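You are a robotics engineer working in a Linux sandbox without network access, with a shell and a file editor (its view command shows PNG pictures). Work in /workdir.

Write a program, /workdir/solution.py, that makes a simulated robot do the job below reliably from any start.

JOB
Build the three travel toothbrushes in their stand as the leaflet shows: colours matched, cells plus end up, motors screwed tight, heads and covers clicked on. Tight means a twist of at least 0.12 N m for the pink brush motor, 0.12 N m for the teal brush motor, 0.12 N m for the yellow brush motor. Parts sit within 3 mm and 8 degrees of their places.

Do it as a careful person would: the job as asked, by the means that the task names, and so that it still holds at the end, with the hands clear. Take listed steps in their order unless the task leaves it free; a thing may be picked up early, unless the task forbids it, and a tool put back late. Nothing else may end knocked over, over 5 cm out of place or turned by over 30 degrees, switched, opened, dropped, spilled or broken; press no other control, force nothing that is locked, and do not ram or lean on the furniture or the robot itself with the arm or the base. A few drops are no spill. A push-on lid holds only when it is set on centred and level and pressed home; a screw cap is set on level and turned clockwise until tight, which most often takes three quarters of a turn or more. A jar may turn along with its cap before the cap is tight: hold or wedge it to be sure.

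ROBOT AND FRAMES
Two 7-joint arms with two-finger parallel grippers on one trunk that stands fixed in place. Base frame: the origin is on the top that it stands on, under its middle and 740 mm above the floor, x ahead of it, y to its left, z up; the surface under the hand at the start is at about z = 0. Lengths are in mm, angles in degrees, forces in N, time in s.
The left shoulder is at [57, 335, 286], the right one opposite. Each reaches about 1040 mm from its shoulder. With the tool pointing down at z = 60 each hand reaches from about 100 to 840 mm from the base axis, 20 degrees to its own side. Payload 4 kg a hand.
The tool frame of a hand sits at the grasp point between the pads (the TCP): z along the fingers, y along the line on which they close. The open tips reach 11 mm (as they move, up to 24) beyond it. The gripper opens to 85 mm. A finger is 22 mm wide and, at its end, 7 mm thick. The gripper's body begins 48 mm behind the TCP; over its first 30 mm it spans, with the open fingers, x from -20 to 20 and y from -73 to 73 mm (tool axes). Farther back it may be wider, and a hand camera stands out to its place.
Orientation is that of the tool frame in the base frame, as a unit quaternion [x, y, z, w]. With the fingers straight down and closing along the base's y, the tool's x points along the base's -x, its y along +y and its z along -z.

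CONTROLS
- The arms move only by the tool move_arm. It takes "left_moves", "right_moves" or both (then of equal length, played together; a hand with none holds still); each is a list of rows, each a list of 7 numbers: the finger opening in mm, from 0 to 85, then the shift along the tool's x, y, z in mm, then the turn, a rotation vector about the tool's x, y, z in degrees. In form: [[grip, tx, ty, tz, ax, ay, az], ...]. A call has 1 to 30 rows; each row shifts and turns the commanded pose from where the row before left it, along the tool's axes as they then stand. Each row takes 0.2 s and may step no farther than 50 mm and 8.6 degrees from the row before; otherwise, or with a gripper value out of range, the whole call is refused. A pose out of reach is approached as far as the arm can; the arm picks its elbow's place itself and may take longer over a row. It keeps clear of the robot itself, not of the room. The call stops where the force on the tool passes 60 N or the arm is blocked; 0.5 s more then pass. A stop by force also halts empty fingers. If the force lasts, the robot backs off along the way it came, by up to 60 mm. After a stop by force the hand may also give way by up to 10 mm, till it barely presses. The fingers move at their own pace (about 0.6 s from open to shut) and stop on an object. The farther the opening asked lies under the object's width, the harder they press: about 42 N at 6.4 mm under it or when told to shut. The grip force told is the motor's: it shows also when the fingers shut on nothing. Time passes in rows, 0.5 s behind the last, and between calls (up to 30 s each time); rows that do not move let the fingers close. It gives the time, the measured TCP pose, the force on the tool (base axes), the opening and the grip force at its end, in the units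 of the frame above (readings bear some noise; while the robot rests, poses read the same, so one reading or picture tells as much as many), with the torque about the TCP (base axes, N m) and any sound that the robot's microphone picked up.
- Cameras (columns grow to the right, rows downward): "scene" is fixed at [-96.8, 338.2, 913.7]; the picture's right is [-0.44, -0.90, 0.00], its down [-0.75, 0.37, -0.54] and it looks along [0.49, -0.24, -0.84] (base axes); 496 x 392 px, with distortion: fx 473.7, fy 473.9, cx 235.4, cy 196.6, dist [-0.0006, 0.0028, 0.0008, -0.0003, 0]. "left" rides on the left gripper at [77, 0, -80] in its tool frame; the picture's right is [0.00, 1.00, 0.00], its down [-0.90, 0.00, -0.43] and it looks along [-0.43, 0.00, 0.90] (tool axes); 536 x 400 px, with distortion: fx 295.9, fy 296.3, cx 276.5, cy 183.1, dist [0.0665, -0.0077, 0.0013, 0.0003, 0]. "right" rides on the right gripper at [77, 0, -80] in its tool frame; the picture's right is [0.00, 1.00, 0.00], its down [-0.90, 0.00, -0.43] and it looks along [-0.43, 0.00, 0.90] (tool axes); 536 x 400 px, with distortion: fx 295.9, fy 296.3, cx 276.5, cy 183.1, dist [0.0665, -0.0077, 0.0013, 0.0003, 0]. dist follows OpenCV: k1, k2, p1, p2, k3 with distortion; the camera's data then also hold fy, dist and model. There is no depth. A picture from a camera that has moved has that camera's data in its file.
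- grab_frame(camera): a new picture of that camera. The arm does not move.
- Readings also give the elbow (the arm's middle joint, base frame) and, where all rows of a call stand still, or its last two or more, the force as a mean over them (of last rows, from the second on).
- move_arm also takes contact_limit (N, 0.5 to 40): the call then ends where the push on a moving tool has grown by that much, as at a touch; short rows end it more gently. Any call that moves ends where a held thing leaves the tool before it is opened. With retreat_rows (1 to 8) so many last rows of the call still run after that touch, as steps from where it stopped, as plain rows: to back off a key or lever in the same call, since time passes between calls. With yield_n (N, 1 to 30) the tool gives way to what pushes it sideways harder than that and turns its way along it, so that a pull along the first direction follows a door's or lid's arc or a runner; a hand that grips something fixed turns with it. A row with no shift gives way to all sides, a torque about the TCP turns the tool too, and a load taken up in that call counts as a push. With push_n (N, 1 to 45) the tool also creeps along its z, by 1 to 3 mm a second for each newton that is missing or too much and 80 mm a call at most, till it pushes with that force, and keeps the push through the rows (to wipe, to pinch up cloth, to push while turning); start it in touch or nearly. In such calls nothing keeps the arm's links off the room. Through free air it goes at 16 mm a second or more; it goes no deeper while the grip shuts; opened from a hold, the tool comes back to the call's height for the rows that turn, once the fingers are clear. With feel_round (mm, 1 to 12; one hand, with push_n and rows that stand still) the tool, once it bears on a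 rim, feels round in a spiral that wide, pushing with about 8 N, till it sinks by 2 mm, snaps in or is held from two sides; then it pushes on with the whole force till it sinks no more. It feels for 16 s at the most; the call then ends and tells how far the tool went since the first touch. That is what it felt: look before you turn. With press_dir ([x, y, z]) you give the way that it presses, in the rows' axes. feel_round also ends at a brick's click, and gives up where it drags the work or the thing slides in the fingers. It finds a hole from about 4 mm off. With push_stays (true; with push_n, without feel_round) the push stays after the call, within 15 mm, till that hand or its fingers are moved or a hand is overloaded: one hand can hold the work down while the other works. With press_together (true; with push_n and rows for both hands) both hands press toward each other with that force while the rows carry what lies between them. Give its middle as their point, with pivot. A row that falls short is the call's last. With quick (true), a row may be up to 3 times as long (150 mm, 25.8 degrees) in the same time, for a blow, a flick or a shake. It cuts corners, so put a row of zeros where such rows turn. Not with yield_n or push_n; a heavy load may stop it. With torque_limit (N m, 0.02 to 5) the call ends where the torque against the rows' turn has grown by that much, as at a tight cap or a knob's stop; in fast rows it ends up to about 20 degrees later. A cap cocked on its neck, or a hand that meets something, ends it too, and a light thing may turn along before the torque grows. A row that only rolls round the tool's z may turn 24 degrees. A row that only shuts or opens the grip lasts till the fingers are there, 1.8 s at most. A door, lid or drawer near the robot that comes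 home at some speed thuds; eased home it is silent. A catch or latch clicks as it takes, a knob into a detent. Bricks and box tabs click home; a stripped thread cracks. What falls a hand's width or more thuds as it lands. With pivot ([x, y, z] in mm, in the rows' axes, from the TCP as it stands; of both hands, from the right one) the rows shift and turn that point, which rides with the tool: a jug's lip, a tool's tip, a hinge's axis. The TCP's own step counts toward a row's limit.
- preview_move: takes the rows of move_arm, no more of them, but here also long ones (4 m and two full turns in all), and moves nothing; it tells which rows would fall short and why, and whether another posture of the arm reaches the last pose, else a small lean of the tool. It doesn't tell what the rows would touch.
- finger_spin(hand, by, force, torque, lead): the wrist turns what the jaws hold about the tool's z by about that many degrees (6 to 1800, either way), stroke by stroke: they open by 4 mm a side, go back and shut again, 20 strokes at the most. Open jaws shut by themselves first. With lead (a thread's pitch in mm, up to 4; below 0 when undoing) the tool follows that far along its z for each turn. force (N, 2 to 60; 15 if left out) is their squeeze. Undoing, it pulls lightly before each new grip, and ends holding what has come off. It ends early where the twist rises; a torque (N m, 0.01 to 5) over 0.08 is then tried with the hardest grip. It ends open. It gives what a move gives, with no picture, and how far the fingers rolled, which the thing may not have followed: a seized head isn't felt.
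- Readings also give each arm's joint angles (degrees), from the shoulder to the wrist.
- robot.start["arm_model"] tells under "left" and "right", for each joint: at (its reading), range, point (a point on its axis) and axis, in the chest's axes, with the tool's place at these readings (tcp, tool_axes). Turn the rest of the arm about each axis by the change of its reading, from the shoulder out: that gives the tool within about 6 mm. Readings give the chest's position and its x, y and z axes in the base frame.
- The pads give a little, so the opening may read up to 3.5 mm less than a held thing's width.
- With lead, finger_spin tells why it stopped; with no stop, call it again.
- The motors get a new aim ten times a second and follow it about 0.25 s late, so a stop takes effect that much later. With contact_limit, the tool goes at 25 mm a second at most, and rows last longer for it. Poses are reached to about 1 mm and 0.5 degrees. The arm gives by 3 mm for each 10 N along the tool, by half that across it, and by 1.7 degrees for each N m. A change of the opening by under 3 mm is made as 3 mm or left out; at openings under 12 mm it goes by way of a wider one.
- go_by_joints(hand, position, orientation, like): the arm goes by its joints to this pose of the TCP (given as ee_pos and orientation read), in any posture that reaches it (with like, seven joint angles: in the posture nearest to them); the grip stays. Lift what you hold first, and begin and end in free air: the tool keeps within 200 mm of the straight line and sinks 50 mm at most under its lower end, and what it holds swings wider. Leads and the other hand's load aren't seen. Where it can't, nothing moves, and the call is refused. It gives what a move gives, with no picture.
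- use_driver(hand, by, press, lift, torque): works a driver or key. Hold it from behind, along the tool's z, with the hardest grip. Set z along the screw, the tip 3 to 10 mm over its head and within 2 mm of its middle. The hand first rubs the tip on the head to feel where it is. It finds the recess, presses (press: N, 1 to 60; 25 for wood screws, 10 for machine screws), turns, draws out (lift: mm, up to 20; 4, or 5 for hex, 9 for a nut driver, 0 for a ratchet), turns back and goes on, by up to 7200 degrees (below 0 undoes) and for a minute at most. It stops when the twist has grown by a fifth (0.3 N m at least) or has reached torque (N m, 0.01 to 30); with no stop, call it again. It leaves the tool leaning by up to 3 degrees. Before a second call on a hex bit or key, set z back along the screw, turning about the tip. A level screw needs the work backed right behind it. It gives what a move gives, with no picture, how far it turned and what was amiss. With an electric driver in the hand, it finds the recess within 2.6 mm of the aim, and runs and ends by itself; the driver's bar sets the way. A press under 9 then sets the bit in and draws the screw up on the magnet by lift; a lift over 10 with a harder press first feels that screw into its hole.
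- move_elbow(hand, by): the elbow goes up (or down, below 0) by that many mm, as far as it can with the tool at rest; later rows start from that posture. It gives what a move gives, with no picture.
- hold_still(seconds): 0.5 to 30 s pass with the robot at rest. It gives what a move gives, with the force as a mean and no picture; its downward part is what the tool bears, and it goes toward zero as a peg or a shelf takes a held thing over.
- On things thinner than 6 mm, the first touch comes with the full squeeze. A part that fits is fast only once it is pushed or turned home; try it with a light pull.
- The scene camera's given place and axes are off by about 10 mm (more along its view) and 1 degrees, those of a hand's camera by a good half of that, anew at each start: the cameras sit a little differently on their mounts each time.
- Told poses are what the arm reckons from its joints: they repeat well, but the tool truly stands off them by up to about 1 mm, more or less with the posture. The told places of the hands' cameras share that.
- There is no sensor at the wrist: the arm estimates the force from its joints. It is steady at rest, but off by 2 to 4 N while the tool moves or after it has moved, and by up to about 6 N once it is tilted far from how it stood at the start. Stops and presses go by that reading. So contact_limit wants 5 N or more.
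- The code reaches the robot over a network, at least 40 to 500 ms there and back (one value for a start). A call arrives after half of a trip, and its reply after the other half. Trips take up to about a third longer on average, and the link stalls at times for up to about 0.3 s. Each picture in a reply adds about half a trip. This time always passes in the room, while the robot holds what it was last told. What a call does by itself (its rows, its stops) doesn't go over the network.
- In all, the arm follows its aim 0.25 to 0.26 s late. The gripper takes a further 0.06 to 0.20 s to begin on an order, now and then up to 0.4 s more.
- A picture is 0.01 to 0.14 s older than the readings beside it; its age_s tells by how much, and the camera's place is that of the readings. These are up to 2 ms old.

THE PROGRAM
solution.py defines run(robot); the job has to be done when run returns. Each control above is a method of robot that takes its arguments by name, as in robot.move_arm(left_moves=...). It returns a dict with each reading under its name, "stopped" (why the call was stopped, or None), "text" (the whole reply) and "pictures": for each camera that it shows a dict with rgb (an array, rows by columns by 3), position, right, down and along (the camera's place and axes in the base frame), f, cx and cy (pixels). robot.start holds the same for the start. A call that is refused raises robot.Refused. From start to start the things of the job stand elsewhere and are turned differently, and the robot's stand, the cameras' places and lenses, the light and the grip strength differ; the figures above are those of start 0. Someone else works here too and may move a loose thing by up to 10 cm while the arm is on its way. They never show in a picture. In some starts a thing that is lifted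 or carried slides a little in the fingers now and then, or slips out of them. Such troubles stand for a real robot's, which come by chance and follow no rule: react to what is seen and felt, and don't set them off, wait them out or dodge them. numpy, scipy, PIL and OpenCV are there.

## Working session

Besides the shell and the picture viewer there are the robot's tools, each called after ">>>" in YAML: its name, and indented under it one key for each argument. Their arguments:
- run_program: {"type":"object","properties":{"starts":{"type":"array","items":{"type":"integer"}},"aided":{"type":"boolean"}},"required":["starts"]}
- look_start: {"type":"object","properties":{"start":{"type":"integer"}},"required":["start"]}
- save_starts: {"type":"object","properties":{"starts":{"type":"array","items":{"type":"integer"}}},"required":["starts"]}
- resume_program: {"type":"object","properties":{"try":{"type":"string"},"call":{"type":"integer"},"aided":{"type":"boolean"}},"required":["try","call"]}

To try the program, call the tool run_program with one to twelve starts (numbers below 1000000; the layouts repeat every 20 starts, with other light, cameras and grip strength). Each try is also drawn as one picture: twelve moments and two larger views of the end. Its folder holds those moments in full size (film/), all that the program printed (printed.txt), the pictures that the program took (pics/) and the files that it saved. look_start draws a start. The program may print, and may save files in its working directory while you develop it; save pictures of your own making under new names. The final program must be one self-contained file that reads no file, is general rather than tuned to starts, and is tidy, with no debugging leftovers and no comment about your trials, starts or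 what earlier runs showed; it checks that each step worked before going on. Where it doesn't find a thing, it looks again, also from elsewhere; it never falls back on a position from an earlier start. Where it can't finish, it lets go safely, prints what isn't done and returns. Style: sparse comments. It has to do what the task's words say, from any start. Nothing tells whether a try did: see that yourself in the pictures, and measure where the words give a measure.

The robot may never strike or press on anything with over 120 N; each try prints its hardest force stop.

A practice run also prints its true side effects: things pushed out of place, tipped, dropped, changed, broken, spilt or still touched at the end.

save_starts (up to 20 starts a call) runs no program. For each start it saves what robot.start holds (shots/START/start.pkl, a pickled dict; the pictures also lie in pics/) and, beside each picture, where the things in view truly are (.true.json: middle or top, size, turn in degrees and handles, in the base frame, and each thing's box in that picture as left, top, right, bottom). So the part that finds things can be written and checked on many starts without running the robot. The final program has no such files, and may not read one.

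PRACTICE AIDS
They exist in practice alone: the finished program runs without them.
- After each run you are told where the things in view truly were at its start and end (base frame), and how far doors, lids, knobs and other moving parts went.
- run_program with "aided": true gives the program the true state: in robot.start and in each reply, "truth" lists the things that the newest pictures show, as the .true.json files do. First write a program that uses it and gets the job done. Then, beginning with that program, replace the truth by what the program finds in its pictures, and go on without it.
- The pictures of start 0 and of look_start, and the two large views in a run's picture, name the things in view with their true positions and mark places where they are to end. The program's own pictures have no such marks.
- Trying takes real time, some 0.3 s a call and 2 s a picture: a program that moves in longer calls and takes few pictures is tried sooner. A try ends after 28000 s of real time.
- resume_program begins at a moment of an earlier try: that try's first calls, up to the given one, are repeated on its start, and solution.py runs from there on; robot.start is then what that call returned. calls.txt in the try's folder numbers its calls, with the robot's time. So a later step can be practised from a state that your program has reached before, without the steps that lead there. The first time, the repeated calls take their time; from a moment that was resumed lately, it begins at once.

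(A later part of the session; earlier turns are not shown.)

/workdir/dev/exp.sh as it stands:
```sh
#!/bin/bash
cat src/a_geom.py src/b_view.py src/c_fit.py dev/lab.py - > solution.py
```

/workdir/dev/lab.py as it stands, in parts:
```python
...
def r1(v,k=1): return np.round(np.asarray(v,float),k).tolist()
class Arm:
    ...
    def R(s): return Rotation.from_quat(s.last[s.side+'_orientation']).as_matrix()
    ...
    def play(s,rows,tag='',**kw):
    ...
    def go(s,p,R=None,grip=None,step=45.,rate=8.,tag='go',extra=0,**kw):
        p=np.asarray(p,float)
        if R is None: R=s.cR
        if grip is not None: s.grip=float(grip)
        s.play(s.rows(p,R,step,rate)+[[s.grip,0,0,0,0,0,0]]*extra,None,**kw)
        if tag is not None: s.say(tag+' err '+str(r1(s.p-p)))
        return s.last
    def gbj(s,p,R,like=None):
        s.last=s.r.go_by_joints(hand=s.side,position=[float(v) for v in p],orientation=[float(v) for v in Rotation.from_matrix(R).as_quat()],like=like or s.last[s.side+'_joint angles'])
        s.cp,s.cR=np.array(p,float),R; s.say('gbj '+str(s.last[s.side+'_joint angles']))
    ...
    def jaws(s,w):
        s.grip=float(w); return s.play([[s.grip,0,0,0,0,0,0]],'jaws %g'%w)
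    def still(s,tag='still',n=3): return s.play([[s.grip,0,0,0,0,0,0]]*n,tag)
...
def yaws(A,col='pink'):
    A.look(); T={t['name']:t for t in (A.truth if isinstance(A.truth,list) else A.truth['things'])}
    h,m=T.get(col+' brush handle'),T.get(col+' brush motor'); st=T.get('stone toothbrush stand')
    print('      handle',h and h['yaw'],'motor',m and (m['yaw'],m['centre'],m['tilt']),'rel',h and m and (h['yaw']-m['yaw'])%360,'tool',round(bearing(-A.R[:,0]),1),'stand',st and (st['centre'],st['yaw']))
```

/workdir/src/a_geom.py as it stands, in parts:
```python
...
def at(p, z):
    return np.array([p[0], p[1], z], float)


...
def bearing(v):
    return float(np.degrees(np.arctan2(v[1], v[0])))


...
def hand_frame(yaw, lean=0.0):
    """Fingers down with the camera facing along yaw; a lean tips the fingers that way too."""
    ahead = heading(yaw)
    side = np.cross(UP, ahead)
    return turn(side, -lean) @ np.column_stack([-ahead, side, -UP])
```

View /workdir/start0/pics/000_scene.png

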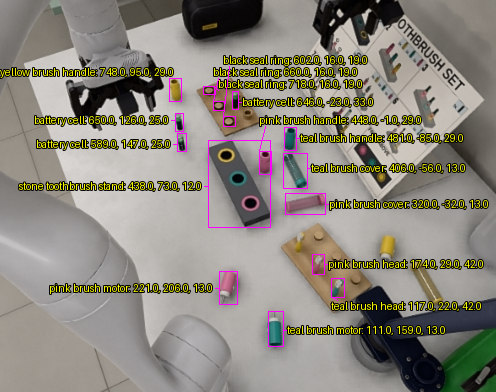

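```bash
cd /workdir && cat solution.py | tail -40; cat runs/010_start0/printed.txt | tail -60; ls runs; cat dev/sheet.py dev/z.py dev/cal0.py dev/t_fit.py
```

```text
    def go(s,p,R=None,grip=None,step=45.,rate=8.,tag='go',extra=0,**kw):
        p=np.asarray(p,float)
        if R is None: R=s.cR
        if grip is not None: s.grip=float(grip)
        s.play(s.rows(p,R,step,rate)+[[s.grip,0,0,0,0,0,0]]*extra,None,**kw)
        if tag is not None: s.say(tag+' err '+str(r1(s.p-p)))
        return s.last
    def gbj(s,p,R,like=None):
        s.last=s.r.go_by_joints(hand=s.side,position=[float(v) for v in p],orientation=[float(v) for v in Rotation.from_matrix(R).as_quat()],like=like or s.last[s.side+'_joint angles'])
        s.cp,s.cR=np.array(p,float),R; s.say('gbj '+str(s.last[s.side+'_joint angles']))
    def spin(s,**kw):
        s.last=s.r.finger_spin(hand=s.side,**kw); s.cp,s.cR=s.p,s.R; s.grip=s.width; s.say('spin '+str(kw))
    def jaws(s,w):
        s.grip=float(w); return s.play([[s.grip,0,0,0,0,0,0]],'jaws %g'%w)
    def still(s,tag='still',n=3): return s.play([[s.grip,0,0,0,0,0,0]]*n,tag)
    def look(s):
        o=s.r.grab_frame(camera=s.side); s.truth=o.get('truth')
        return View(o['pictures'][s.side],s.mount)
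    def tell(s,*names):
        for t in s.truth if isinstance(s.truth,list) else s.truth['things']:
            if any(n in t['name'] for n in names): print('   truth',t['name'],t['centre'],t['yaw'],t['tilt'])
ST=(10,10,.01,0,0,0); LY=(10,10,.01,0,0,10)
def two_looks(A,shape,col,b,z,yaws):
    vs=[]
    for y in yaws:
        A.go(at(b,z),hand_frame(y),tag=None,extra=3); vs.append(A.look())
    for v in vs:
        f=Fit([v],shape,col,b,UP,ST); print('   one',r1(f.base,2),round(f.match,2))
    f=Fit(vs,shape,col,b,UP,(10,10,3,0,0,0)); print('   fit',shape,r1(f.base,2),round(f.match,2)); return f.base
def yaws(A,col='pink'):
    A.look(); T={t['name']:t for t in (A.truth if isinstance(A.truth,list) else A.truth['things'])}
    h,m=T.get(col+' brush handle'),T.get(col+' brush motor'); st=T.get('stone toothbrush stand')
    print('      handle',h and h['yaw'],'motor',m and (m['yaw'],m['centre'],m['tilt']),'rel',h and m and (h['yaw']-m['yaw'])%360,'tool',round(bearing(-A.R[:,0]),1),'stand',st and (st['centre'],st['yaw']))
def run(robot):
    A=Arm(robot,'left'); A.grip=0.
    hh=np.array([368.6,77.6,4]); yaws(A)
    for stroke,push in enumerate((8,14,22)):
        A.jaws(36); A.gbj(at(hh,100),hand_frame(30)); A.gbj(at(hh,100),hand_frame(140),like=[25,30,-20,110,20,45,-10]); A.go(at(hh,94),extra=2); A.jaws(0); yaws(A)
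        for k in range(9 if stroke==0 else 5):
            A.play([[0,0,0,0,0,0,0]]*(3 if k==0 else 0)+[[0,0,0,0,0,0,3]]*5+[[0,0,0,0,0,0,0]],'turn',push_n=push); yaws(A)
      handle 164.0 motor (158.0, [367.0, 77.0, 84.0], 0) rel 6.0 tool -39.8 stand ([438.0, 73.0, 12.0], -4.0)
[348.9] jaws 36 p [369.5, 76.5, 86.5] F [-0.4, 0.9, 0.6] M [-0.16, -0.15, -0.01] w 36.0 gf 0.1 
[351.9] gbj [18.8, 32.3, -28.7, 111.9, 22.8, 41.4, 89.0] p [368.4, 77.5, 99.6] F [-0.2, 0.8, -1.7] M [-0.16, -0.02, 0.03] w 36.0 gf 0.1 
[357.9] gbj [25.0, 30.6, -19.4, 111.9, 15.0, 40.0, -13.6] p [368.8, 77.6, 99.7] F [-0.7, -0.5, -0.6] M [0.05, -0.13, 0.05] w 36.0 gf 0.1 
[359.1] go err [-0.3, -0.1, 0.0] p [368.3, 77.5, 94.0] F [-0.3, -0.1, -0.7] M [-0.01, -0.16, -0.01] w 36.0 gf 0.0 
[360.1] jaws 0 p [368.3, 77.5, 94.1] F [-0.4, -0.2, -0.2] M [-0.06, -0.14, -0.01] w 25.6 gf 41.7 
      handle 170.0 motor (164.0, [368.0, 77.0, 84.0], 0) rel 6.0 tool 140.0 stand ([438.0, 73.0, 12.0], -4.0)
[362.7] turn p [369.0, 77.1, 94.1] F [-2.3, 1.3, 8.5] M [0.05, 0.06, 0.05] w 25.6 gf 41.5 
      handle 168.0 motor (149.0, [368.0, 76.0, 84.0], 0) rel 19.0 tool 125.2 stand ([438.0, 73.0, 12.0], -4.0)
[364.6] turn p [369.3, 77.1, 94.0] F [-1.2, 2.1, 9.4] M [-0.12, 0.08, 0.03] w 25.6 gf 41.9 
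      handle 167.0 motor (134.0, [369.0, 76.0, 83.0], 0) rel 33.0 tool 110.0 stand ([438.0, 73.0, 12.0], -4.0)
[366.6] turn p [369.5, 77.3, 93.9] F [-1.0, 3.1, 8.3] M [0.02, -0.03, -0.06] w 25.6 gf 42.3 
      handle 165.0 motor (119.0, [369.0, 76.0, 83.0], 0) rel 46.0 tool 95.2 stand ([438.0, 73.0, 12.0], -4.0)
[368.6] turn p [369.1, 77.3, 93.9] F [0.7, 1.6, 6.3] M [0.01, -0.02, -0.07] w 25.6 gf 41.8 
      handle 164.0 motor (104.0, [368.0, 76.0, 83.0], 0) rel 60.0 tool 79.9 stand ([438.0, 73.0, 12.0], -4.0)
[370.5] turn p [369.4, 77.3, 93.9] F [-1.5, 1.7, 8.8] M [-0.2, 0.14, -0.01] w 25.6 gf 42.0 
      handle 156.0 motor (89.0, [368.0, 76.0, 83.0], 0) rel 67.0 tool 65.1 stand ([438.0, 73.0, 12.0], -4.0)
[372.5] turn p [369.5, 77.3, 93.8] F [-0.9, 1.4, 10.1] M [-0.01, 0.2, 0.04] w 25.6 gf 41.6 
      handle 141.0 motor (74.0, [368.0, 76.0, 83.0], 0) rel 67.0 tool 50.1 stand ([438.0, 73.0, 12.0], -4.0)
[374.5] turn p [369.2, 77.3, 93.8] F [-0.5, 0.9, 9.2] M [0.01, 0.01, 0.09] w 25.6 gf 41.8 
      handle 127.0 motor (59.0, [368.0, 76.0, 83.0], 0) rel 68.0 tool 35.1 stand ([438.0, 73.0, 12.0], -4.0)
[376.4] turn p [369.7, 77.1, 93.8] F [-0.2, 1.9, 8.8] M [0.04, 0.07, 0.02] w 25.6 gf 41.7 
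      handle 112.0 motor (44.0, [369.0, 76.0, 83.0], 0) rel 68.0 tool 20.0 stand ([438.0, 73.0, 12.0], -4.0)
[378.4] turn p [369.2, 76.8, 93.8] F [-0.5, 2.0, 9.5] M [-0.12, -0.01, -0.08] w 25.6 gf 42.1 
      handle 97.0 motor (30.0, [368.0, 76.0, 83.0], 0) rel 67.0 tool 5.3 stand ([438.0, 73.0, 12.0], -4.0)
[380.0] jaws 36 p [369.1, 77.1, 93.8] F [-0.1, 1.6, 0.1] M [-0.26, -0.06, -0.14] w 36.0 gf 0.1 
[381.7] gbj [7.2, 38.2, -47.2, 111.2, 38.0, 47.5, 74.5] p [369.1, 77.9, 100.4] F [0.4, 0.9, 0.1] M [-0.19, 0.06, 0.02] w 36.0 gf 0.0 
[387.0] gbj [25.7, 30.3, -18.6, 112.1, 14.3, 39.7, -13.0] p [368.7, 77.0, 100.4] F [0.2, -0.1, -0.6] M [0.02, 0.03, -0.05] w 36.0 gf 0.1 
[388.2] go err [-0.1, -0.1, 0.2] p [368.5, 77.5, 94.2] F [0.6, -1.1, -0.3] M [0.17, 0.03, -0.02] w 36.0 gf 0.1 
[389.4] jaws 0 p [368.5, 77.4, 94.4] F [0.2, -1.1, 0.1] M [0.16, 0.02, -0.03] w 25.6 gf 41.4 
      handle 99.0 motor (32.0, [368.0, 77.0, 84.0], 0) rel 67.0 tool 140.1 stand ([438.0, 73.0, 12.0], -4.0)
[391.9] turn p [369.1, 76.9, 94.0] F [-1.6, 1.9, 13.6] M [0.07, 0.12, 0.02] w 25.6 gf 41.9 
      handle 88.0 motor (16.0, [368.0, 76.0, 83.0], 0) rel 72.0 tool 125.0 stand ([438.0, 73.0, 12.0], -4.0)
[394.1] turn p [369.1, 76.7, 93.9] F [-2.5, 1.2, 13.5] M [0.08, -0.01, 0.08] w 25.6 gf 41.8 
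      handle 73.0 motor (2.0, [368.0, 76.0, 83.0], 0) rel 71.0 tool 110.1 stand ([438.0, 73.0, 12.0], -4.0)
[396.1] turn p [369.2, 76.6, 93.9] F [-2.2, 3.0, 15.8] M [-0.02, 0.21, -0.01] w 25.6 gf 41.1 
      handle 59.0 motor (-13.0, [368.0, 76.0, 83.0], 0) rel 72.0 tool 95.2 stand ([438.0, 73.0, 12.0], -4.0)
[398.0] turn p [369.1, 76.7, 93.9] F [-2.3, 2.0, 13.2] M [0.09, -0.06, 0.14] w 25.6 gf 41.3 
      handle 44.0 motor (-28.0, [368.0, 76.0, 83.0], 0) rel 72.0 tool 80.0 stand ([438.0, 72.0, 12.0], -4.0)
[400.0] turn p [369.1, 76.7, 93.9] F [-2.5, 2.4, 14.8] M [-0.06, 0.17, 0.01] w 25.6 gf 41.4 
      handle 29.0 motor (-43.0, [368.0, 76.0, 83.0], 0) rel 72.0 tool 65.0 stand ([438.0, 72.0, 12.0], -4.0)
[401.8] jaws 36 p [368.9, 76.7, 93.9] F [-0.4, 1.0, -0.9] M [-0.03, -0.08, -0.01] w 36.0 gf 0.0 
[403.7] gbj [-0.3, 46.1, -62.4, 111.1, 50.4, 55.9, 63.1] p [368.9, 77.3, 100.1] F [0.0, 0.5, -0.5] M [0.01, -0.06, -0.02] w 36.0 gf 0.0 
[408.4] gbj [24.7, 30.7, -20.2, 111.8, 16.0, 40.3, -14.7] p [369.0, 77.2, 100.2] F [-0.7, 1.2, 0.2] M [-0.15, -0.14, 0.14] w 36.0 gf 0.0 
[409.6] go err [-0.2, -0.1, 0.3] p [368.4, 77.5, 94.3] F [0.4, 1.0, -0.2] M [-0.15, 0.0, -0.01] w 36.0 gf 0.0 
[410.8] jaws 0 p [368.5, 77.4, 94.5] F [0.6, 1.0, 0.2] M [-0.13, 0.02, -0.02] w 25.6 gf 42.7 
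      handle 31.0 motor (-41.0, [361.0, 83.0, 83.0], 0) rel 72.0 tool 140.0 stand ([430.0, 77.0, 12.0], -5.0)
[413.3] turn p [367.9, 76.1, 94.3] F [-4.1, 1.8, 22.9] M [0.22, 0.15, 0.1] w 25.6 gf 42.1 
      handle 17.0 motor (-57.0, [362.0, 83.0, 83.0], 1) rel 74.0 tool 124.8 stand ([430.0, 77.0, 12.0], -5.0)
[415.3] turn p [366.4, 75.3, 94.3] F [-8.2, -0.7, 20.8] M [0.1, 0.31, 0.22] w 25.6 gf 41.6 
      handle 5.0 motor (-71.0, [363.0, 83.0, 83.0], 1) rel 76.0 tool 109.9 stand ([430.0, 77.0, 12.0], -5.0)
[417.3] turn p [364.4, 74.9, 94.3] F [-9.6, 0.5, 22.6] M [-0.04, 0.45, 0.22] w 25.6 gf 42.1 
      handle -9.0 motor (-86.0, [363.0, 83.0, 84.0], 2) rel 77.0 tool 94.9 stand ([430.0, 77.0, 12.0], -5.0)
[419.3] turn p [363.8, 74.8, 94.3] F [-11.1, -0.8, 22.0] M [0.11, 0.54, 0.18] w 26.0 gf 41.7 
      handle -23.0 motor (-101.0, [365.0, 83.0, 84.0], 3) rel 78.0 tool 79.9 stand ([430.0, 77.0, 12.0], -5.0)
[421.3] turn p [361.5, 75.8, 94.2] F [-14.0, 1.3, 21.3] M [0.24, 0.68, 0.25] w 26.0 gf 42.3 
      handle -35.0 motor (-115.0, [365.0, 83.0, 84.0], 3) rel 80.0 tool 65.0 stand ([430.0, 77.0, 12.0], -5.0)
002_start1
003_start0
004_start0
005_start0
006_start0
007_start0
008_start0
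009_start0
010_start0
import sys,cv2,glob,numpy as np
def sheet(ims,cols,out,scale=1.):
    ims=[cv2.resize(i,None,fx=scale,fy=scale,interpolation=cv2.INTER_CUBIC) if scale!=1 else i for i in ims]
    h=max(i.shape[0] for i in ims); w=max(i.shape[1] for i in ims)
    ims=[cv2.copyMakeBorder(i,0,h-i.shape[0],0,w-i.shape[1],cv2.BORDER_CONSTANT) for i in ims]
    while len(ims)%cols: ims.append(np.zeros_like(ims[0]))
    cv2.imwrite(out,np.vstack([np.hstack(ims[i:i+cols]) for i in range(0,len(ims),cols)]))
if __name__=='__main__':
    run=sys.argv[1]; a,b=int(sys.argv[2]),int(sys.argv[3]); cols=int(sys.argv[4]); sc=float(sys.argv[5])
    crop=[int(v) for v in sys.argv[6:10]]
    fs=[f for f in sorted(glob.glob(f'runs/{run}*/pics/*.png')) if a<=int(f.split('/')[-1].split('_')[0])<=b]
    ims=[]
    for f in fs:
        i=cv2.imread(f)
        if crop and 'scene' not in f: i=i[crop[1]:crop[3],crop[0]:crop[2]]
        i=cv2.resize(i,None,fx=sc,fy=sc,interpolation=cv2.INTER_CUBIC if sc>=1 else cv2.INTER_AREA)
        cv2.putText(i,f.split('/')[-1][:-4],(3,15),0,.5,(0,0,255),1); ims.append(i)
    print(len(ims)); sheet(ims,cols,'view/a.png')
import sys,cv2,glob
sys.path.insert(0,'dev')
from sheet import sheet
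# usage: z.py run cols size scale n:cx:cy ...
run=sys.argv[1]; cols=int(sys.argv[2]); h=int(sys.argv[3])//2; sc=float(sys.argv[4]); ims=[]
for a in sys.argv[5:]:
    n,x,y=map(int,a.split(':'))
    f=glob.glob(f'runs/{run}*/pics/{n:03d}_*.png')[0]
    i=cv2.copyMakeBorder(cv2.imread(f),h,h,h,h,cv2.BORDER_CONSTANT)[y:y+2*h,x:x+2*h]
    i=(255*(i/255.)**0.8).astype('uint8')
    i=cv2.resize(i,None,fx=sc,fy=sc,interpolation=cv2.INTER_CUBIC); cv2.putText(i,str(n),(3,15),0,.5,(0,0,255),1); ims.append(i)
sheet(ims,cols,'view/a.png')
import pickle,numpy as np,cv2
from scipy.spatial.transform import Rotation as Rot
from scipy.optimize import least_squares
from scipy.ndimage import map_coordinates
S=pickle.load(open('runs/004_start0/shots.pkl','rb'))
def orth(p):
    u,_,vt=np.linalg.svd(np.column_stack([p['right'],p['down'],p['along']])); return u@vt
rel=[];relp=[]
for s in [pickle.load(open(f'shots/{k}/start.pkl','rb')) for k in range(20)]:
    p=s['pictures']['left']; Rt=Rot.from_quat(s['left_orientation']).as_matrix()
    rel.append(Rot.from_matrix(Rt.T@orth(p))); relp.append(Rt.T@(p['position']-np.array(s['left_ee_pos'])))
print(np.round(Rot.concatenate(rel).mean().as_matrix(),4),np.mean(relp,0),np.std(relp,0))
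def proj(p,m,X):
    R0=orth(p); R=R0@Rot.from_rotvec(m[:3],degrees=True).as_matrix(); t=p['position']+R0@m[3:]
    c=(X-t)@R; x,y=c[...,0]/c[...,2],c[...,1]/c[...,2]; k1,k2,p1,p2,k3=p['dist']; r2=x*x+y*y; f=1+r2*(k1+r2*(k2+r2*k3))
    return np.stack([p['f']*(x*f+2*p1*x*y+p2*(r2+2*x*x))+p['cx'],p['fy']*(y*f+p1*(r2+2*y*y)+2*p2*x*y)+p['cy']],-1)
U={'pink':np.array([1,-1,0.]),'teal':np.array([-1,.5,.5]),'yellow':np.array([.5,.5,-1])}
th=np.linspace(0,2*np.pi,48,endpoint=False); C=np.stack([np.cos(th),np.sin(th),0*th],1)
def edges(p,m,c,r,col,w,sign=1):
    im=p['rgb'].astype(float)@U[col]
    u=proj(p,m,c+r*C); n=proj(p,m,c+(r+.1)*C)-u
    t=np.roll(u,-1,0)-np.roll(u,1,0); nn=np.stack([t[:,1],-t[:,0]],1); nn/=np.linalg.norm(nn,axis=1)[:,None]; nn*=np.sign((nn*n).sum(1))[:,None]
    s=np.arange(-w-2,w+2.01,.25); q=u[:,None]+s[None,:,None]*nn[:,None]
    P=map_coordinates(im,[q[...,1],q[...,0]],order=1,cval=np.nan)
    g=sign*(P[:,:-8]-P[:,8:]); s=s[4:-4]; ok=~np.isnan(g).any(1); g=np.nan_to_num(g)
    k=g.argmax(1); mx=g.max(1); W=np.clip(g-.5*mx[:,None],0,None)*(abs(s[None]-s[k][:,None])<2.5)
    d=(W*s).sum(1)/(W.sum(1)+1e-9)
    return u+d[:,None]*nn,nn,ok&(mx>15)
a=np.radians(-4); cen={c:np.array([438+k*68*np.cos(a),73+k*68*np.sin(a),24.]) for c,k in [('pink',-1),('teal',0),('yellow',1)]}
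m=np.zeros(6); r=18.
for it,w in enumerate([14,8,4,3,3]):
    obs=[]
    for i,s in enumerate(S):
        p=s['pictures']['left']
        for c in cen:
            u=proj(p,m,cen[c]); 
            if not(20<u[0]<516 and 20<u[1]<(380 if 190<u[0]<360 else 235)) or np.linalg.norm(p['position']-cen[c])>260: continue
            e,n,ok=edges(p,m,cen[c],r,c,w)
            if ok.sum()>30: obs.append((i,c,e,n,ok))
    def res(x,split=False):
        out=[((proj(S[i]['pictures']['left'],x[:6],x[7+3*list(cen).index(c):][:3]+x[6]*C)-e)*n).sum(1)[ok] for i,c,e,n,ok in obs]
        if split: return out
        return np.concatenate(out+[x[:3]/.6,x[3:6]/5,(x[9::3]-24)*3])
    x=least_squares(res,np.r_[m,r,np.concatenate(list(cen.values()))],loss='soft_l1',f_scale=.3).x
    m=x[:6]; r=x[6]; cen={c:x[7+3*k:10+3*k] for k,c in enumerate(cen)}
    print(np.round(x,2),np.median(abs(res(x))))
for (i,c,e,n,ok) in obs:
    p=S[i]['pictures']['left']
    y=least_squares(lambda y:((proj(p,m,cen[c]+[y[0],y[1],0]+y[2]*C)-e)*n).sum(1)[ok],[0,0,r],loss='soft_l1',f_scale=.3)
    e2,n2,ok2=edges(p,m,cen[c],13,c,4,-1)
    y2=least_squares(lambda y:((proj(p,m,cen[c]+[y[0],y[1],0]+y[2]*C)-e2)*n2).sum(1)[ok2],[0,0,13],loss='soft_l1',f_scale=.3)
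    print(i,c,np.round(y.x,2),round(np.std(y.fun),2),np.round(y2.x,2))
np.save('dev/m0.npy',m)
for f in ['a_geom','b_view','c_fit']: exec(open(f'src/{f}.py').read())
import pickle,time
from sheet import sheet
S=pickle.load(open('runs/004_start0/shots.pkl','rb')); m=np.load('dev/m0.npy')
V=[View(s['pictures']['left'],m) for s in S]
def draw(v,shape,f,half=60,sc=4):
    shape=SHAPES[shape] if isinstance(shape,str) else shape
    o=outline(v,shape,f.base,f.axis); c=np.vstack([x[1] for x in o]); c=((c.min(0)+c.max(0))/2).astype(int)
    im=cv2.copyMakeBorder(v.rgb[:,:,::-1],200,200,200,200,0)[c[1]-half+200:c[1]+half+200,c[0]-half+200:c[0]+half+200]
    im=cv2.resize(im,None,fx=sc,fy=sc,interpolation=cv2.INTER_CUBIC)
    for _,p,n,cue in o:
        for q,k in zip(p,n):
            a=(q-c+half+.5)*sc; cv2.line(im,tuple(a.astype(int)),tuple((a+k*3).astype(int)),(0,0,255),1)
    return im
if __name__=='__main__':
  ims=[]
  ST=(10,10,.01,0,0,0); LY=(10,10,.01,0,0,10)
  for sh,col,b,ax,sp,vs in [('handle','pink',(448,-1,0),UP,ST,[0,3,4,5,6,7]),('cell',None,(589,147,0),UP,ST,[0,8,10,11]),('ring',None,(602,16,17),UP,ST,[0,8,9]),('ring',None,(660,16,17),UP,ST,[0,8]),
     ('motor','pink',np.array([221,206,13.])-31.5*heading(139),heading(139),LY,[12,14]),('cover','teal',np.array([406,-56,13.])-42*heading(-7),heading(-7),LY,[4,6,7]),('head','pink',(174,29,8),UP,ST,[15,16,17,18]),('head','yellow',(231.5,36,8),UP,ST,[15,16,17,18])]:
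    for k in vs:
        t=time.time(); f=Fit([V[k]],sh,col,np.array(b)+[1.5,-1,0],ax,sp)
        print(sh,k,np.round(f.base,2),round(bearing(f.axis),1),round(f.match,2),f.count,np.round(f.error[:2],2),round(time.time()-t,3))
        if k in (vs[-1],vs[-2]): ims.append(draw(V[k],sh,f,half=110 if sh=='cover' else 60,sc=2 if sh=='cover' else 3.6))
  sheet(ims,4,'view/a.png')
```

```bash
cd /workdir && dev/exp.sh <<'EOF'
def avg(A,n=16):
    M=[];F=[]
    for k in range(n):
        o=A.r.hold_still(seconds=0.5); M.append(o['left_moment']); F.append(o['left_contact_force']); A.last=o
    print('      mean M',r1(np.mean(M,0),3),'sd',r1(np.std(M,0),3),'F',r1(np.mean(F,0)))
def run(robot):
    A=Arm(robot,'left'); A.grip=0.
    hh=np.array([368.6,77.2,4]); yaws(A)
    for stroke,push in enumerate((14,22,30,40)):
        A.jaws(36); A.cp,A.cR=A.p,A.R; A.go(at(A.p,140)); A.gbj(at(hh,140),hand_frame(140),like=[25,30,-20,110,20,45,-10]); A.go(at(hh,117),extra=2); A.jaws(0); yaws(A)
        for k in range(3 if stroke==0 else 2):
            A.play([[0,0,0,0,0,0,0]]*(5 if k==0 else 0)+[[0,0,0,0,0,0,4]]*(10 if stroke==0 else 6)+[[0,0,0,0,0,0,0]],'turn',push_n=push,push_stays=True); yaws(A)
        avg(A)
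        A.jaws(36); A.still(); avg(A)
EOF
```

```text
(no output)
```

>>> resume_program:
  try: "009_start0"
  call: 276
  aided: true

```text
start 0: the program ran to its end; ended at 564 s after 179 calls; force stops 0; side effects: tb motor pink is still touched; picture: runs/011_start0/film.png
truly, at the start (base frame, mm): stone toothbrush stand middle [438.0, 73.0, 12.0], turned -4.0 degrees; pink brush handle middle [448.0, -1.0, 29.0], turned -146.0 degrees; battery cell middle [650.0, 126.0, 25.0], turned -49.0 degrees; black seal ring middle [718.0, 16.0, 19.0], turned 180.0 degrees; teal brush handle middle [481.0, -85.0, 29.0], turned 86.0 degrees; battery cell middle [646.0, -23.0, 33.0], turned 38.0 degrees; black seal ring middle [660.0, 16.0, 19.0], turned 180.0 degrees; yellow brush handle middle [748.0, 95.0, 29.0], turned 164.0 degrees; battery cell middle [589.0, 147.0, 25.0], turned -99.0 degrees; black seal ring middle [602.0, 16.0, 19.0], turned 180.0 degrees; pink brush motor middle [221.0, 206.0, 13.0], turned 139.0 degrees; pink brush head middle [174.0, 29.0, 42.0], turned -173.0 degrees; pink brush cover middle [320.0, -32.0, 13.0], turned 78.0 degrees; teal brush motor middle [111.0, 159.0, 13.0], turned -26.0 degrees; teal brush head middle [117.0, 22.0, 42.0], turned -173.0 degrees; teal brush cover middle [406.0, -56.0, 13.0], turned -7.0 degrees
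truly, at the end (base frame, mm): stone toothbrush stand middle [438.0, 72.0, 12.0], turned -4.0 degrees; pink brush handle middle [369.0, 76.0, 33.0], turned 27.0 degrees; battery cell middle [650.0, 126.0, 25.0], turned -49.0 degrees; black seal ring middle [718.0, 16.0, 19.0], turned -180.0 degrees; teal brush handle middle [481.0, -85.0, 29.0], turned 86.0 degrees; battery cell middle [645.0, -23.0, 33.0], turned 38.0 degrees; black seal ring middle [660.0, 16.0, 19.0], turned -180.0 degrees; yellow brush handle middle [748.0, 95.0, 29.0], turned 164.0 degrees; black seal ring middle [369.0, 76.0, 50.0], turned 6.0 degrees; pink brush motor middle [370.0, 75.0, 83.0], turned -55.0 degrees; pink brush head middle [174.0, 29.0, 42.0], turned -173.0 degrees; pink brush cover middle [320.0, -32.0, 13.0], turned 78.0 degrees; teal brush motor middle [111.0, 159.0, 13.0], turned -26.0 degrees; teal brush head middle [117.0, 22.0, 42.0], turned -173.0 degrees; teal brush cover middle [406.0, -56.0, 13.0], turned -7.0 degrees; yellow brush motor middle [144.0, -121.0, 13.0], turned 136.0 degrees
7.2 gf 0.1 
[469.1] jaws 0 p [368.8, 77.1, 117.2] F [-0.6, -0.6, 0.3] M [0.08, -0.18, 0.18] w 19.6 gf 41.9 
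      handle 89.0 motor (13.0, [368.0, 76.0, 84.0], 0) rel 76.0 tool 139.8 stand ([438.0, 73.0, 12.0], -4.0)
[472.4] turn p [370.1, 74.9, 116.6] F [-4.1, 2.8, 29.6] M [0.0, 0.11, 0.13] w 19.6 gf 41.8 
      handle 72.0 motor (-7.0, [370.0, 75.0, 84.0], 2) rel 79.0 tool 116.2 stand ([438.0, 73.0, 12.0], -4.0)
[474.5] turn p [370.3, 74.8, 116.3] F [-2.3, 3.4, 29.4] M [-0.13, 0.0, 0.1] w 19.6 gf 41.2 
      handle 50.0 motor (-30.0, [370.0, 75.0, 84.0], 2) rel 80.0 tool 92.1 stand ([438.0, 73.0, 12.0], -4.0)
      mean M [-0.192, -0.036, 0.008] sd [0.026, 0.02, 0.009] F [-2.6, 3.3, 29.6]
[494.2] jaws 36 p [367.6, 75.7, 107.8] F [-4.4, 1.6, 13.2] M [-0.15, -0.08, 0.02] w 39.6 gf 11.1 
[495.4] still p [367.6, 75.7, 107.8] F [-4.4, 1.5, 13.0] M [-0.18, -0.1, 0.01] w 39.6 gf 11.0 
      mean M [-0.195, -0.076, 0.021] sd [0.015, 0.012, 0.011] F [-4.1, 1.5, 12.9]
[513.9] jaws 36 p [367.7, 75.6, 107.9] F [-4.1, 1.6, 12.9] M [-0.24, -0.12, 0.01] w 39.6 gf 10.7 
[514.8] go err [1.2, 1.4, -5.3] p [368.9, 77.0, 134.7] F [-0.2, 1.1, -1.3] M [-0.18, -0.02, 0.01] w 34.8 gf 0.1 ['stopped in row 1 (left hand): the held thing left the tool; the commanded pose is now the measured one']
[517.6] gbj [21.7, 26.8, -23.8, 109.1, 14.2, 47.0, -12.9] p [368.9, 77.1, 139.9] F [-0.2, -0.3, -0.6] M [0.18, -0.13, -0.1] w 34.8 gf 0.1 
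[518.8] go err [0.0, 0.4, -0.4] p [368.6, 77.6, 116.6] F [-1.7, -1.0, 0.6] M [0.18, -0.33, 0.05] w 34.8 gf 0.0 
[520.0] jaws 0 p [368.7, 77.5, 116.7] F [-1.7, -1.2, 0.9] M [0.17, -0.31, 0.07] w 19.6 gf 41.8 
      handle 50.0 motor (-31.0, [369.0, 76.0, 83.0], 0) rel 81.0 tool 139.8 stand ([438.0, 72.0, 12.0], -4.0)
[523.2] turn p [370.6, 75.3, 115.9] F [-6.3, 4.2, 41.6] M [0.05, -0.07, 0.28] w 20.0 gf 41.6 
      handle 38.0 motor (-45.0, [370.0, 75.0, 84.0], 2) rel 83.0 tool 116.2 stand ([438.0, 72.0, 12.0], -4.0)
[525.4] turn p [370.2, 74.8, 115.7] F [-4.7, 2.9, 39.1] M [0.22, 0.2, 0.13] w 19.6 gf 42.1 
      handle 28.0 motor (-55.0, [369.0, 76.0, 83.0], 1) rel 83.0 tool 92.3 stand ([438.0, 72.0, 12.0], -4.0)
      mean M [0.21, 0.198, 0.047] sd [0.014, 0.02, 0.014] F [-4.7, 2.6, 39.1]
[545.3] jaws 36 p [370.3, 74.1, 111.6] F [-4.6, 2.3, 32.6] M [0.16, 0.09, 0.08] w 38.4 gf 11.1 
[546.5] still p [370.4, 74.0, 111.6] F [-4.2, 2.0, 30.7] M [0.11, 0.1, 0.07] w 38.8 gf 11.5 
      mean M [0.117, 0.091, 0.08] sd [0.014, 0.019, 0.012] F [-4.3, 2.2, 32.6]
```

```bash
cd /workdir && cat runs/011_start0/printed.txt | head -50; python dev/sheet.py 011 0 999 4 1.0 160 130 400 400
```

```text
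      handle 164.0 motor (158.0, [367.0, 77.0, 84.0], 0) rel 6.0 tool -39.8 stand ([438.0, 73.0, 12.0], -4.0)
[348.9] jaws 36 p [369.6, 76.4, 86.5] F [-0.1, 1.0, 0.5] M [-0.17, -0.12, -0.02] w 36.0 gf 0.1 
[349.9] go err [-1.4, 2.5, -7.3] p [368.2, 78.9, 132.7] F [-0.1, 0.2, -0.7] M [-0.13, -0.06, -0.05] w 36.0 gf 0.1 
[358.3] gbj [22.7, 26.8, -22.7, 108.9, 13.8, 47.2, -12.4] p [369.1, 77.2, 139.6] F [-0.6, 0.5, -0.7] M [-0.2, 0.02, 0.02] w 36.0 gf 0.2 
[359.5] go err [0.4, -0.3, 0.0] p [369.0, 76.9, 117.0] F [0.0, 1.8, 0.1] M [-0.29, -0.06, 0.05] w 36.0 gf 0.1 
[360.5] jaws 0 p [368.9, 76.9, 116.9] F [-0.4, 1.6, -0.1] M [-0.27, -0.06, 0.07] w 19.6 gf 42.2 
      handle 176.0 motor (171.0, [368.0, 77.0, 84.0], 1) rel 5.0 tool 140.2 stand ([438.0, 73.0, 12.0], -4.0)
[364.4] turn p [369.0, 75.9, 116.3] F [-1.4, 2.5, 15.0] M [-0.2, 0.24, 0.06] w 19.6 gf 41.6 
      handle 174.0 motor (131.0, [368.0, 76.0, 83.0], 1) rel 43.0 tool 100.1 stand ([438.0, 73.0, 12.0], -4.0)
[367.4] turn p [369.1, 76.2, 116.2] F [-2.0, 1.8, 15.0] M [-0.02, 0.05, 0.01] w 19.6 gf 41.1 
      handle 160.0 motor (91.0, [369.0, 76.0, 83.0], 0) rel 69.0 tool 60.0 stand ([438.0, 73.0, 12.0], -4.0)
[370.4] turn p [369.2, 76.3, 116.2] F [-2.6, 2.3, 13.2] M [-0.05, 0.1, -0.01] w 19.6 gf 42.0 
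      handle 120.0 motor (51.0, [369.0, 76.0, 83.0], 0) rel 69.0 tool 20.0 stand ([438.0, 73.0, 12.0], -4.0)
      mean M [0.064, 0.02, -0.023] sd [0.059, 0.037, 0.01] F [-2.2, 2.2, 14.3]
[389.3] jaws 36 p [368.9, 76.1, 112.2] F [-0.8, 0.5, 5.2] M [0.06, -0.19, 0.13] w 37.2 gf 0.2 
[390.5] still p [368.9, 77.0, 111.2] F [-1.1, 1.2, 4.4] M [0.01, -0.2, 0.12] w 37.6 gf 0.5 
      mean M [0.034, -0.184, 0.126] sd [0.017, 0.015, 0.013] F [-1.0, 1.0, 4.3]
[409.0] jaws 36 p [368.8, 77.0, 111.2] F [-1.2, 0.9, 4.3] M [0.04, -0.21, 0.11] w 37.6 gf 0.7 
[409.9] go err [-0.4, -0.5, -1.7] p [368.4, 76.5, 138.3] F [0.0, -0.1, -0.3] M [-0.07, -0.08, 0.12] w 36.4 gf 0.1 
[415.6] gbj [22.2, 26.6, -23.3, 109.3, 14.1, 46.8, -12.9] p [368.8, 77.2, 140.2] F [-1.0, -0.2, -0.9] M [0.11, -0.22, 0.12] w 36.4 gf 0.0 
[416.8] go err [0.2, 0.0, 0.2] p [368.8, 77.2, 117.2] F [-0.6, 0.9, -0.7] M [-0.09, -0.11, -0.02] w 36.4 gf 0.0 
[418.1] jaws 0 p [368.7, 77.2, 117.1] F [-0.8, 0.6, -0.6] M [-0.09, -0.08, -0.01] w 20.0 gf 41.4 
      handle 120.0 motor (51.0, [369.0, 76.0, 84.0], 0) rel 69.0 tool 139.9 stand ([438.0, 73.0, 12.0], -4.0)
[421.2] turn p [370.2, 75.9, 116.3] F [-2.3, 2.9, 22.7] M [0.07, -0.04, 0.08] w 20.0 gf 42.0 
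      handle 108.0 motor (32.0, [370.0, 75.0, 84.0], 2) rel 76.0 tool 116.1 stand ([438.0, 73.0, 12.0], -4.0)
[423.4] turn p [370.0, 75.7, 116.0] F [-1.4, 4.9, 21.1] M [-0.29, 0.02, 0.12] w 19.6 gf 42.1 
      handle 88.0 motor (11.0, [369.0, 75.0, 84.0], 2) rel 77.0 tool 92.1 stand ([438.0, 73.0, 12.0], -4.0)
      mean M [-0.38, 0.052, 0.065] sd [0.031, 0.026, 0.007] F [-2.1, 4.4, 21.0]
[442.8] jaws 36 p [367.8, 76.6, 108.7] F [-2.3, 1.6, 7.6] M [-0.18, -0.05, 0.02] w 38.8 gf 3.2 
[444.7] still p [368.4, 75.7, 113.7] F [-0.2, 1.1, 7.7] M [0.02, -0.02, 0.06] w 27.6 gf 2.1 ['stopped in row 3 (left hand): the held thing left the tool; the commanded pose is now the measured one']
      mean M [-0.099, -0.049, 0.11] sd [0.018, 0.013, 0.012] F [-0.0, 1.0, 4.1]
[463.2] jaws 36 p [368.1, 75.5, 112.4] F [-0.1, 0.7, 4.2] M [-0.07, -0.07, 0.13] w 38.0 gf 0.6 
[464.1] go err [-1.0, 0.9, -3.0] p [367.1, 76.4, 137.0] F [-0.3, 0.8, -0.4] M [-0.17, -0.07, -0.06] w 37.2 gf 0.0 
[466.9] gbj [21.9, 26.7, -23.6, 109.0, 14.0, 47.3, -12.8] p [368.7, 77.2, 140.6] F [-0.4, -0.5, -0.4] M [-0.01, -0.16, -0.12] w 37.2 gf 0.1 
[468.1] go err [0.2, -0.1, 0.0] p [368.8, 77.1, 117.0] F [-0.6, -0.3, 0.2] M [0.1, -0.22, 0.16] w 37.2 gf 0.1 
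[469.1] jaws 0 p [368.8, 77.1, 117.2] F [-0.6, -0.6, 0.3] M [0.08, -0.18, 0.18] w 19.6 gf 41.9 
      handle 89.0 motor (13.0, [368.0, 76.0, 84.0], 0) rel 76.0 tool 139.8 stand ([438.0, 73.0, 12.0], -4.0)
[472.4] turn p [370.1, 74.9, 116.6] F [-4.1, 2.8, 29.6] M [0.0, 0.11, 0.13] w 19.6 gf 41.8 
      handle 72.0 motor (-7.0, [370.0, 75.0, 84.0], 2) rel 79.0 tool 116.2 stand ([438.0, 73.0, 12.0], -4.0)
[474.5] turn p [370.3, 74.8, 116.3] F [-2.3, 3.4, 29.4] M [-0.13, 0.0, 0.1] w 19.6 gf 41.2 
      handle 50.0 motor (-30.0, [370.0, 75.0, 84.0], 2) rel 80.0 tool 92.1 stand ([438.0, 73.0, 12.0], -4.0)
      mean M [-0.192, -0.036, 0.008] sd [0.026, 0.02, 0.009] F [-2.6, 3.3, 29.6]
[494.2] jaws 36 p [367.6, 75.7, 107.8] F [-4.4, 1.6, 13.2] M [-0.15, -0.08, 0.02] w 39.6 gf 11.1 
[495.4] still p [367.6, 75.7, 107.8] F [-4.4, 1.5, 13.0] M [-0.18, -0.1, 0.01] w 39.6 gf 11.0 
      mean M [-0.195, -0.076, 0.021] sd [0.015, 0.012, 0.011] F [-4.1, 1.5, 12.9]
[513.9] jaws 36 p [367.7, 75.6, 107.9] F [-4.1, 1.6, 12.9] M [-0.24, -0.12, 0.01] w 39.6 gf 10.7 
[514.8] go err [1.2, 1.4, -5.3] p [368.9, 77.0, 134.7] F [-0.2, 1.1, -1.3] M [-0.18, -0.02, 0.01] w 34.8 gf 0.1 ['stopped in row 1 (left hand): the held thing left the tool; the commanded pose is now the measured one']
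[517.6] gbj [21.7, 26.8, -23.8, 109.1, 14.2, 47.0, -12.9] p [368.9, 77.1, 139.9] F [-0.2, -0.3, -0.6] M [0.18, -0.13, -0.1] w 34.8 gf 0.1 
[518.8] go err [0.0, 0.4, -0.4] p [368.6, 77.6, 116.6] F [-1.7, -1.0, 0.6] M [0.18, -0.33, 0.05] w 34.8 gf 0.0 
[520.0] jaws 0 p [368.7, 77.5, 116.7] F [-1.7, -1.2, 0.9] M [0.17, -0.31, 0.07] w 19.6 gf 41.8 
14
```

View /workdir/view/a.png

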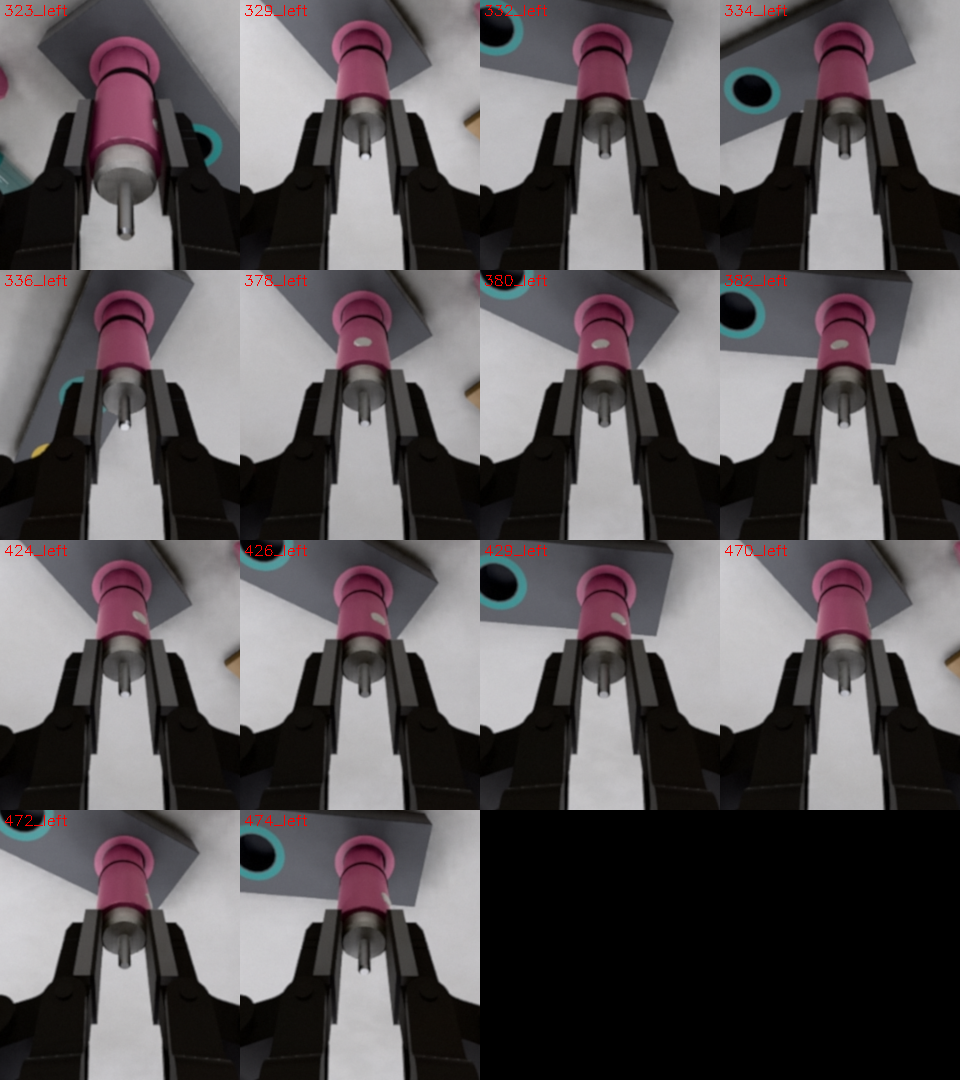

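```bash
cd /workdir && dev/exp.sh <<'EOF'
def run(robot):
    A=Arm(robot,'left'); A.grip=0.
    hh=np.array([368.6,77.2,4]); yaws(A)
    A.jaws(36); A.cp,A.cR=A.p,A.R; A.go(at(A.p,140))
    for lim in (0.02,0.05,0.1,0.15):
        A.gbj(at(hh,140),hand_frame(140),like=[25,30,-20,110,20,45,-10])
        for k in range(2):
            A.play([[36,0,0,0,0,0,0]]*2+[[36,0,0,0,0,0,4]]*12,'air %g'%lim,torque_limit=lim); print('   tool',bearing(-A.R[:,0]))
    for push,lim in ((14,0.05),(14,0.1),(22,0.1),(22,0.15),(22,0.2),(30,0.2),(30,0.3)):
        A.gbj(at(hh,140),hand_frame(140),like=[25,30,-20,110,20,45,-10]); A.go(at(hh,117),extra=2); A.jaws(0); yaws(A)
        A.play([[0,0,0,0,0,0,0]]*6+[[0,0,0,0,0,0,4]]*24,'turn %g %g'%(push,lim),push_n=push,torque_limit=lim); yaws(A)
        A.play([[0,0,0,-push*.3,0,0,0]],'ease'); A.jaws(36);  A.cp,A.cR=A.p,A.R; A.go(at(A.p,140))
EOF
```

```text
(no output)
```

>>> resume_program:
  try: "009_start0"
  call: 276
  aided: true

```text
start 0: the program ran to its end; ended at 468 s after 78 calls; force stops 0; side effects: none; picture: runs/012_start0/film.png
truly, at the start (base frame, mm): stone toothbrush stand middle [438.0, 73.0, 12.0], turned -4.0 degrees; pink brush handle middle [448.0, -1.0, 29.0], turned -146.0 degrees; battery cell middle [650.0, 126.0, 25.0], turned -49.0 degrees; black seal ring middle [718.0, 16.0, 19.0], turned 180.0 degrees; teal brush handle middle [481.0, -85.0, 29.0], turned 86.0 degrees; battery cell middle [646.0, -23.0, 33.0], turned 38.0 degrees; black seal ring middle [660.0, 16.0, 19.0], turned 180.0 degrees; yellow brush handle middle [748.0, 95.0, 29.0], turned 164.0 degrees; battery cell middle [589.0, 147.0, 25.0], turned -99.0 degrees; black seal ring middle [602.0, 16.0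, 19.0], turned 180.0 degrees; pink brush motor middle [221.0, 206.0, 13.0], turned 139.0 degrees; pink brush head middle [174.0, 29.0, 42.0], turned -173.0 degrees; pink brush cover middle [320.0, -32.0, 13.0], turned 78.0 degrees; teal brush motor middle [111.0, 159.0, 13.0], turned -26.0 degrees; teal brush head middle [117.0, 22.0, 42.0], turned -173.0 degrees; teal brush cover middle [406.0, -56.0, 13.0], turned -7.0 degrees
truly, at the end (base frame, mm): stone toothbrush stand middle [438.0, 72.0, 12.0], turned -4.0 degrees; pink brush handle middle [369.0, 77.0, 33.0], turned 164.0 degrees; battery cell middle [650.0, 126.0, 25.0], turned -49.0 degrees; black seal ring middle [718.0, 16.0, 19.0], turned -180.0 degrees; teal brush handle middle [481.0, -85.0, 29.0], turned 86.0 degrees; battery cell middle [645.0, -23.0, 33.0], turned 38.0 degrees; black seal ring middle [660.0, 16.0, 19.0], turned -180.0 degrees; yellow brush handle middle [748.0, 95.0, 29.0], turned 164.0 degrees; black seal ring middle [368.0, 77.0, 50.0], turned 144.0 degrees; pink brush motor middle [369.0, 77.0, 83.0], turned 86.0 degrees; pink brush head middle [174.0, 29.0, 42.0], turned -173.0 degrees; pink brush cover middle [320.0, -32.0, 13.0], turned 78.0 degrees; teal brush motor middle [111.0, 159.0, 13.0], turned -26.0 degrees; teal brush head middle [117.0, 22.0, 42.0], turned -173.0 degrees; teal brush cover middle [406.0, -56.0, 13.0], turned -7.0 degrees; yellow brush motor middle [144.0, -121.0, 13.0], turned 136.0 degrees
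2.0, 12.0], -4.0)
[447.3] ease p [369.9, 76.0, 123.6] F [-1.2, 0.1, -1.1] M [0.04, -0.3, -0.05] w 20.0 gf 41.7 
[448.5] jaws 36 p [369.9, 76.0, 123.5] F [-0.6, 0.1, -0.9] M [0.04, -0.35, -0.06] w 36.4 gf 0.2 
[449.4] go err [0.7, -0.2, 0.6] p [370.6, 75.8, 140.6] F [0.3, -0.1, -0.8] M [0.08, 0.0, -0.03] w 36.4 gf 0.0 
[450.2] gbj [21.8, 26.6, -23.7, 109.3, 14.1, 46.9, -13.1] p [368.7, 77.3, 140.4] F [-0.1, -0.1, -0.4] M [0.01, -0.06, 0.0] w 36.4 gf 0.1 
[451.5] go err [0.1, -0.3, 0.2] p [368.7, 76.9, 117.2] F [-1.0, 0.4, 0.6] M [-0.03, -0.19, -0.04] w 36.4 gf 0.0 
[452.5] jaws 0 p [368.7, 76.9, 117.3] F [-1.2, 0.3, 1.0] M [-0.03, -0.2, -0.04] w 19.6 gf 41.8 
      handle -178.0 motor (111.0, [368.0, 76.0, 84.0], 0) rel 71.0 tool 140.1 stand ([438.0, 72.0, 12.0], -4.0)
[454.8] turn 30 0.2 p [370.1, 76.5, 117.4] F [-1.4, 0.6, 0.0] M [-0.03, -0.13, 0.02] w 19.6 gf 41.8 ['stopped in row 8 (left hand): the torque grew by the amount asked; the commanded pose is now the measured one']
      handle -179.0 motor (109.0, [369.0, 76.0, 84.0], 1) rel 72.0 tool 138.1 stand ([438.0, 72.0, 12.0], -4.0)
[455.8] ease p [369.9, 75.9, 126.0] F [-1.3, 0.9, -2.0] M [-0.09, -0.2, -0.07] w 19.6 gf 41.7 
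[457.0] jaws 36 p [370.1, 75.9, 126.0] F [-1.5, 1.0, -1.3] M [-0.12, -0.24, -0.07] w 36.4 gf 0.1 
[457.8] go err [-0.3, -0.2, 0.6] p [369.8, 75.7, 140.6] F [0.0, 0.8, -1.2] M [-0.12, -0.02, 0.07] w 36.4 gf 0.0 
[458.7] gbj [22.2, 26.6, -23.4, 109.2, 14.2, 46.9, -13.1] p [368.9, 76.7, 140.1] F [0.1, 1.0, -0.7] M [-0.27, 0.0, 0.09] w 36.4 gf 0.1 
[459.9] go err [-0.2, 0.1, 0.0] p [368.4, 77.3, 117.0] F [-0.9, 0.3, 0.3] M [-0.13, -0.26, -0.02] w 36.4 gf 0.1 
[461.1] jaws 0 p [368.5, 77.2, 117.2] F [-0.8, 0.0, 0.7] M [-0.11, -0.23, 0.01] w 19.6 gf 42.1 
      handle 178.0 motor (105.0, [368.0, 76.0, 83.0], 0) rel 73.0 tool 139.9 stand ([438.0, 72.0, 12.0], -4.0)
[464.8] turn 30 0.3 p [370.5, 75.4, 117.4] F [-1.6, -0.4, 0.8] M [-0.08, -0.23, 0.0] w 19.6 gf 41.9 ['stopped in row 13 (left hand): the torque grew by the amount asked; the commanded pose is now the measured one']
      handle 165.0 motor (86.0, [370.0, 75.0, 84.0], 2) rel 79.0 tool 119.7 stand ([438.0, 72.0, 12.0], -4.0)
[465.8] ease p [370.3, 75.5, 125.3] F [-1.1, -1.2, -2.0] M [-0.02, -0.3, -0.03] w 19.6 gf 41.9 
[467.0] jaws 36 p [370.3, 75.7, 126.3] F [-0.9, -0.4, -1.0] M [0.05, -0.25, -0.02] w 36.4 gf 0.0 
[467.8] go err [-0.2, 0.5, -0.1] p [370.1, 76.2, 139.9] F [-0.7, -0.4, -1.1] M [0.12, -0.22, 0.08] w 36.4 gf 0.0
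```

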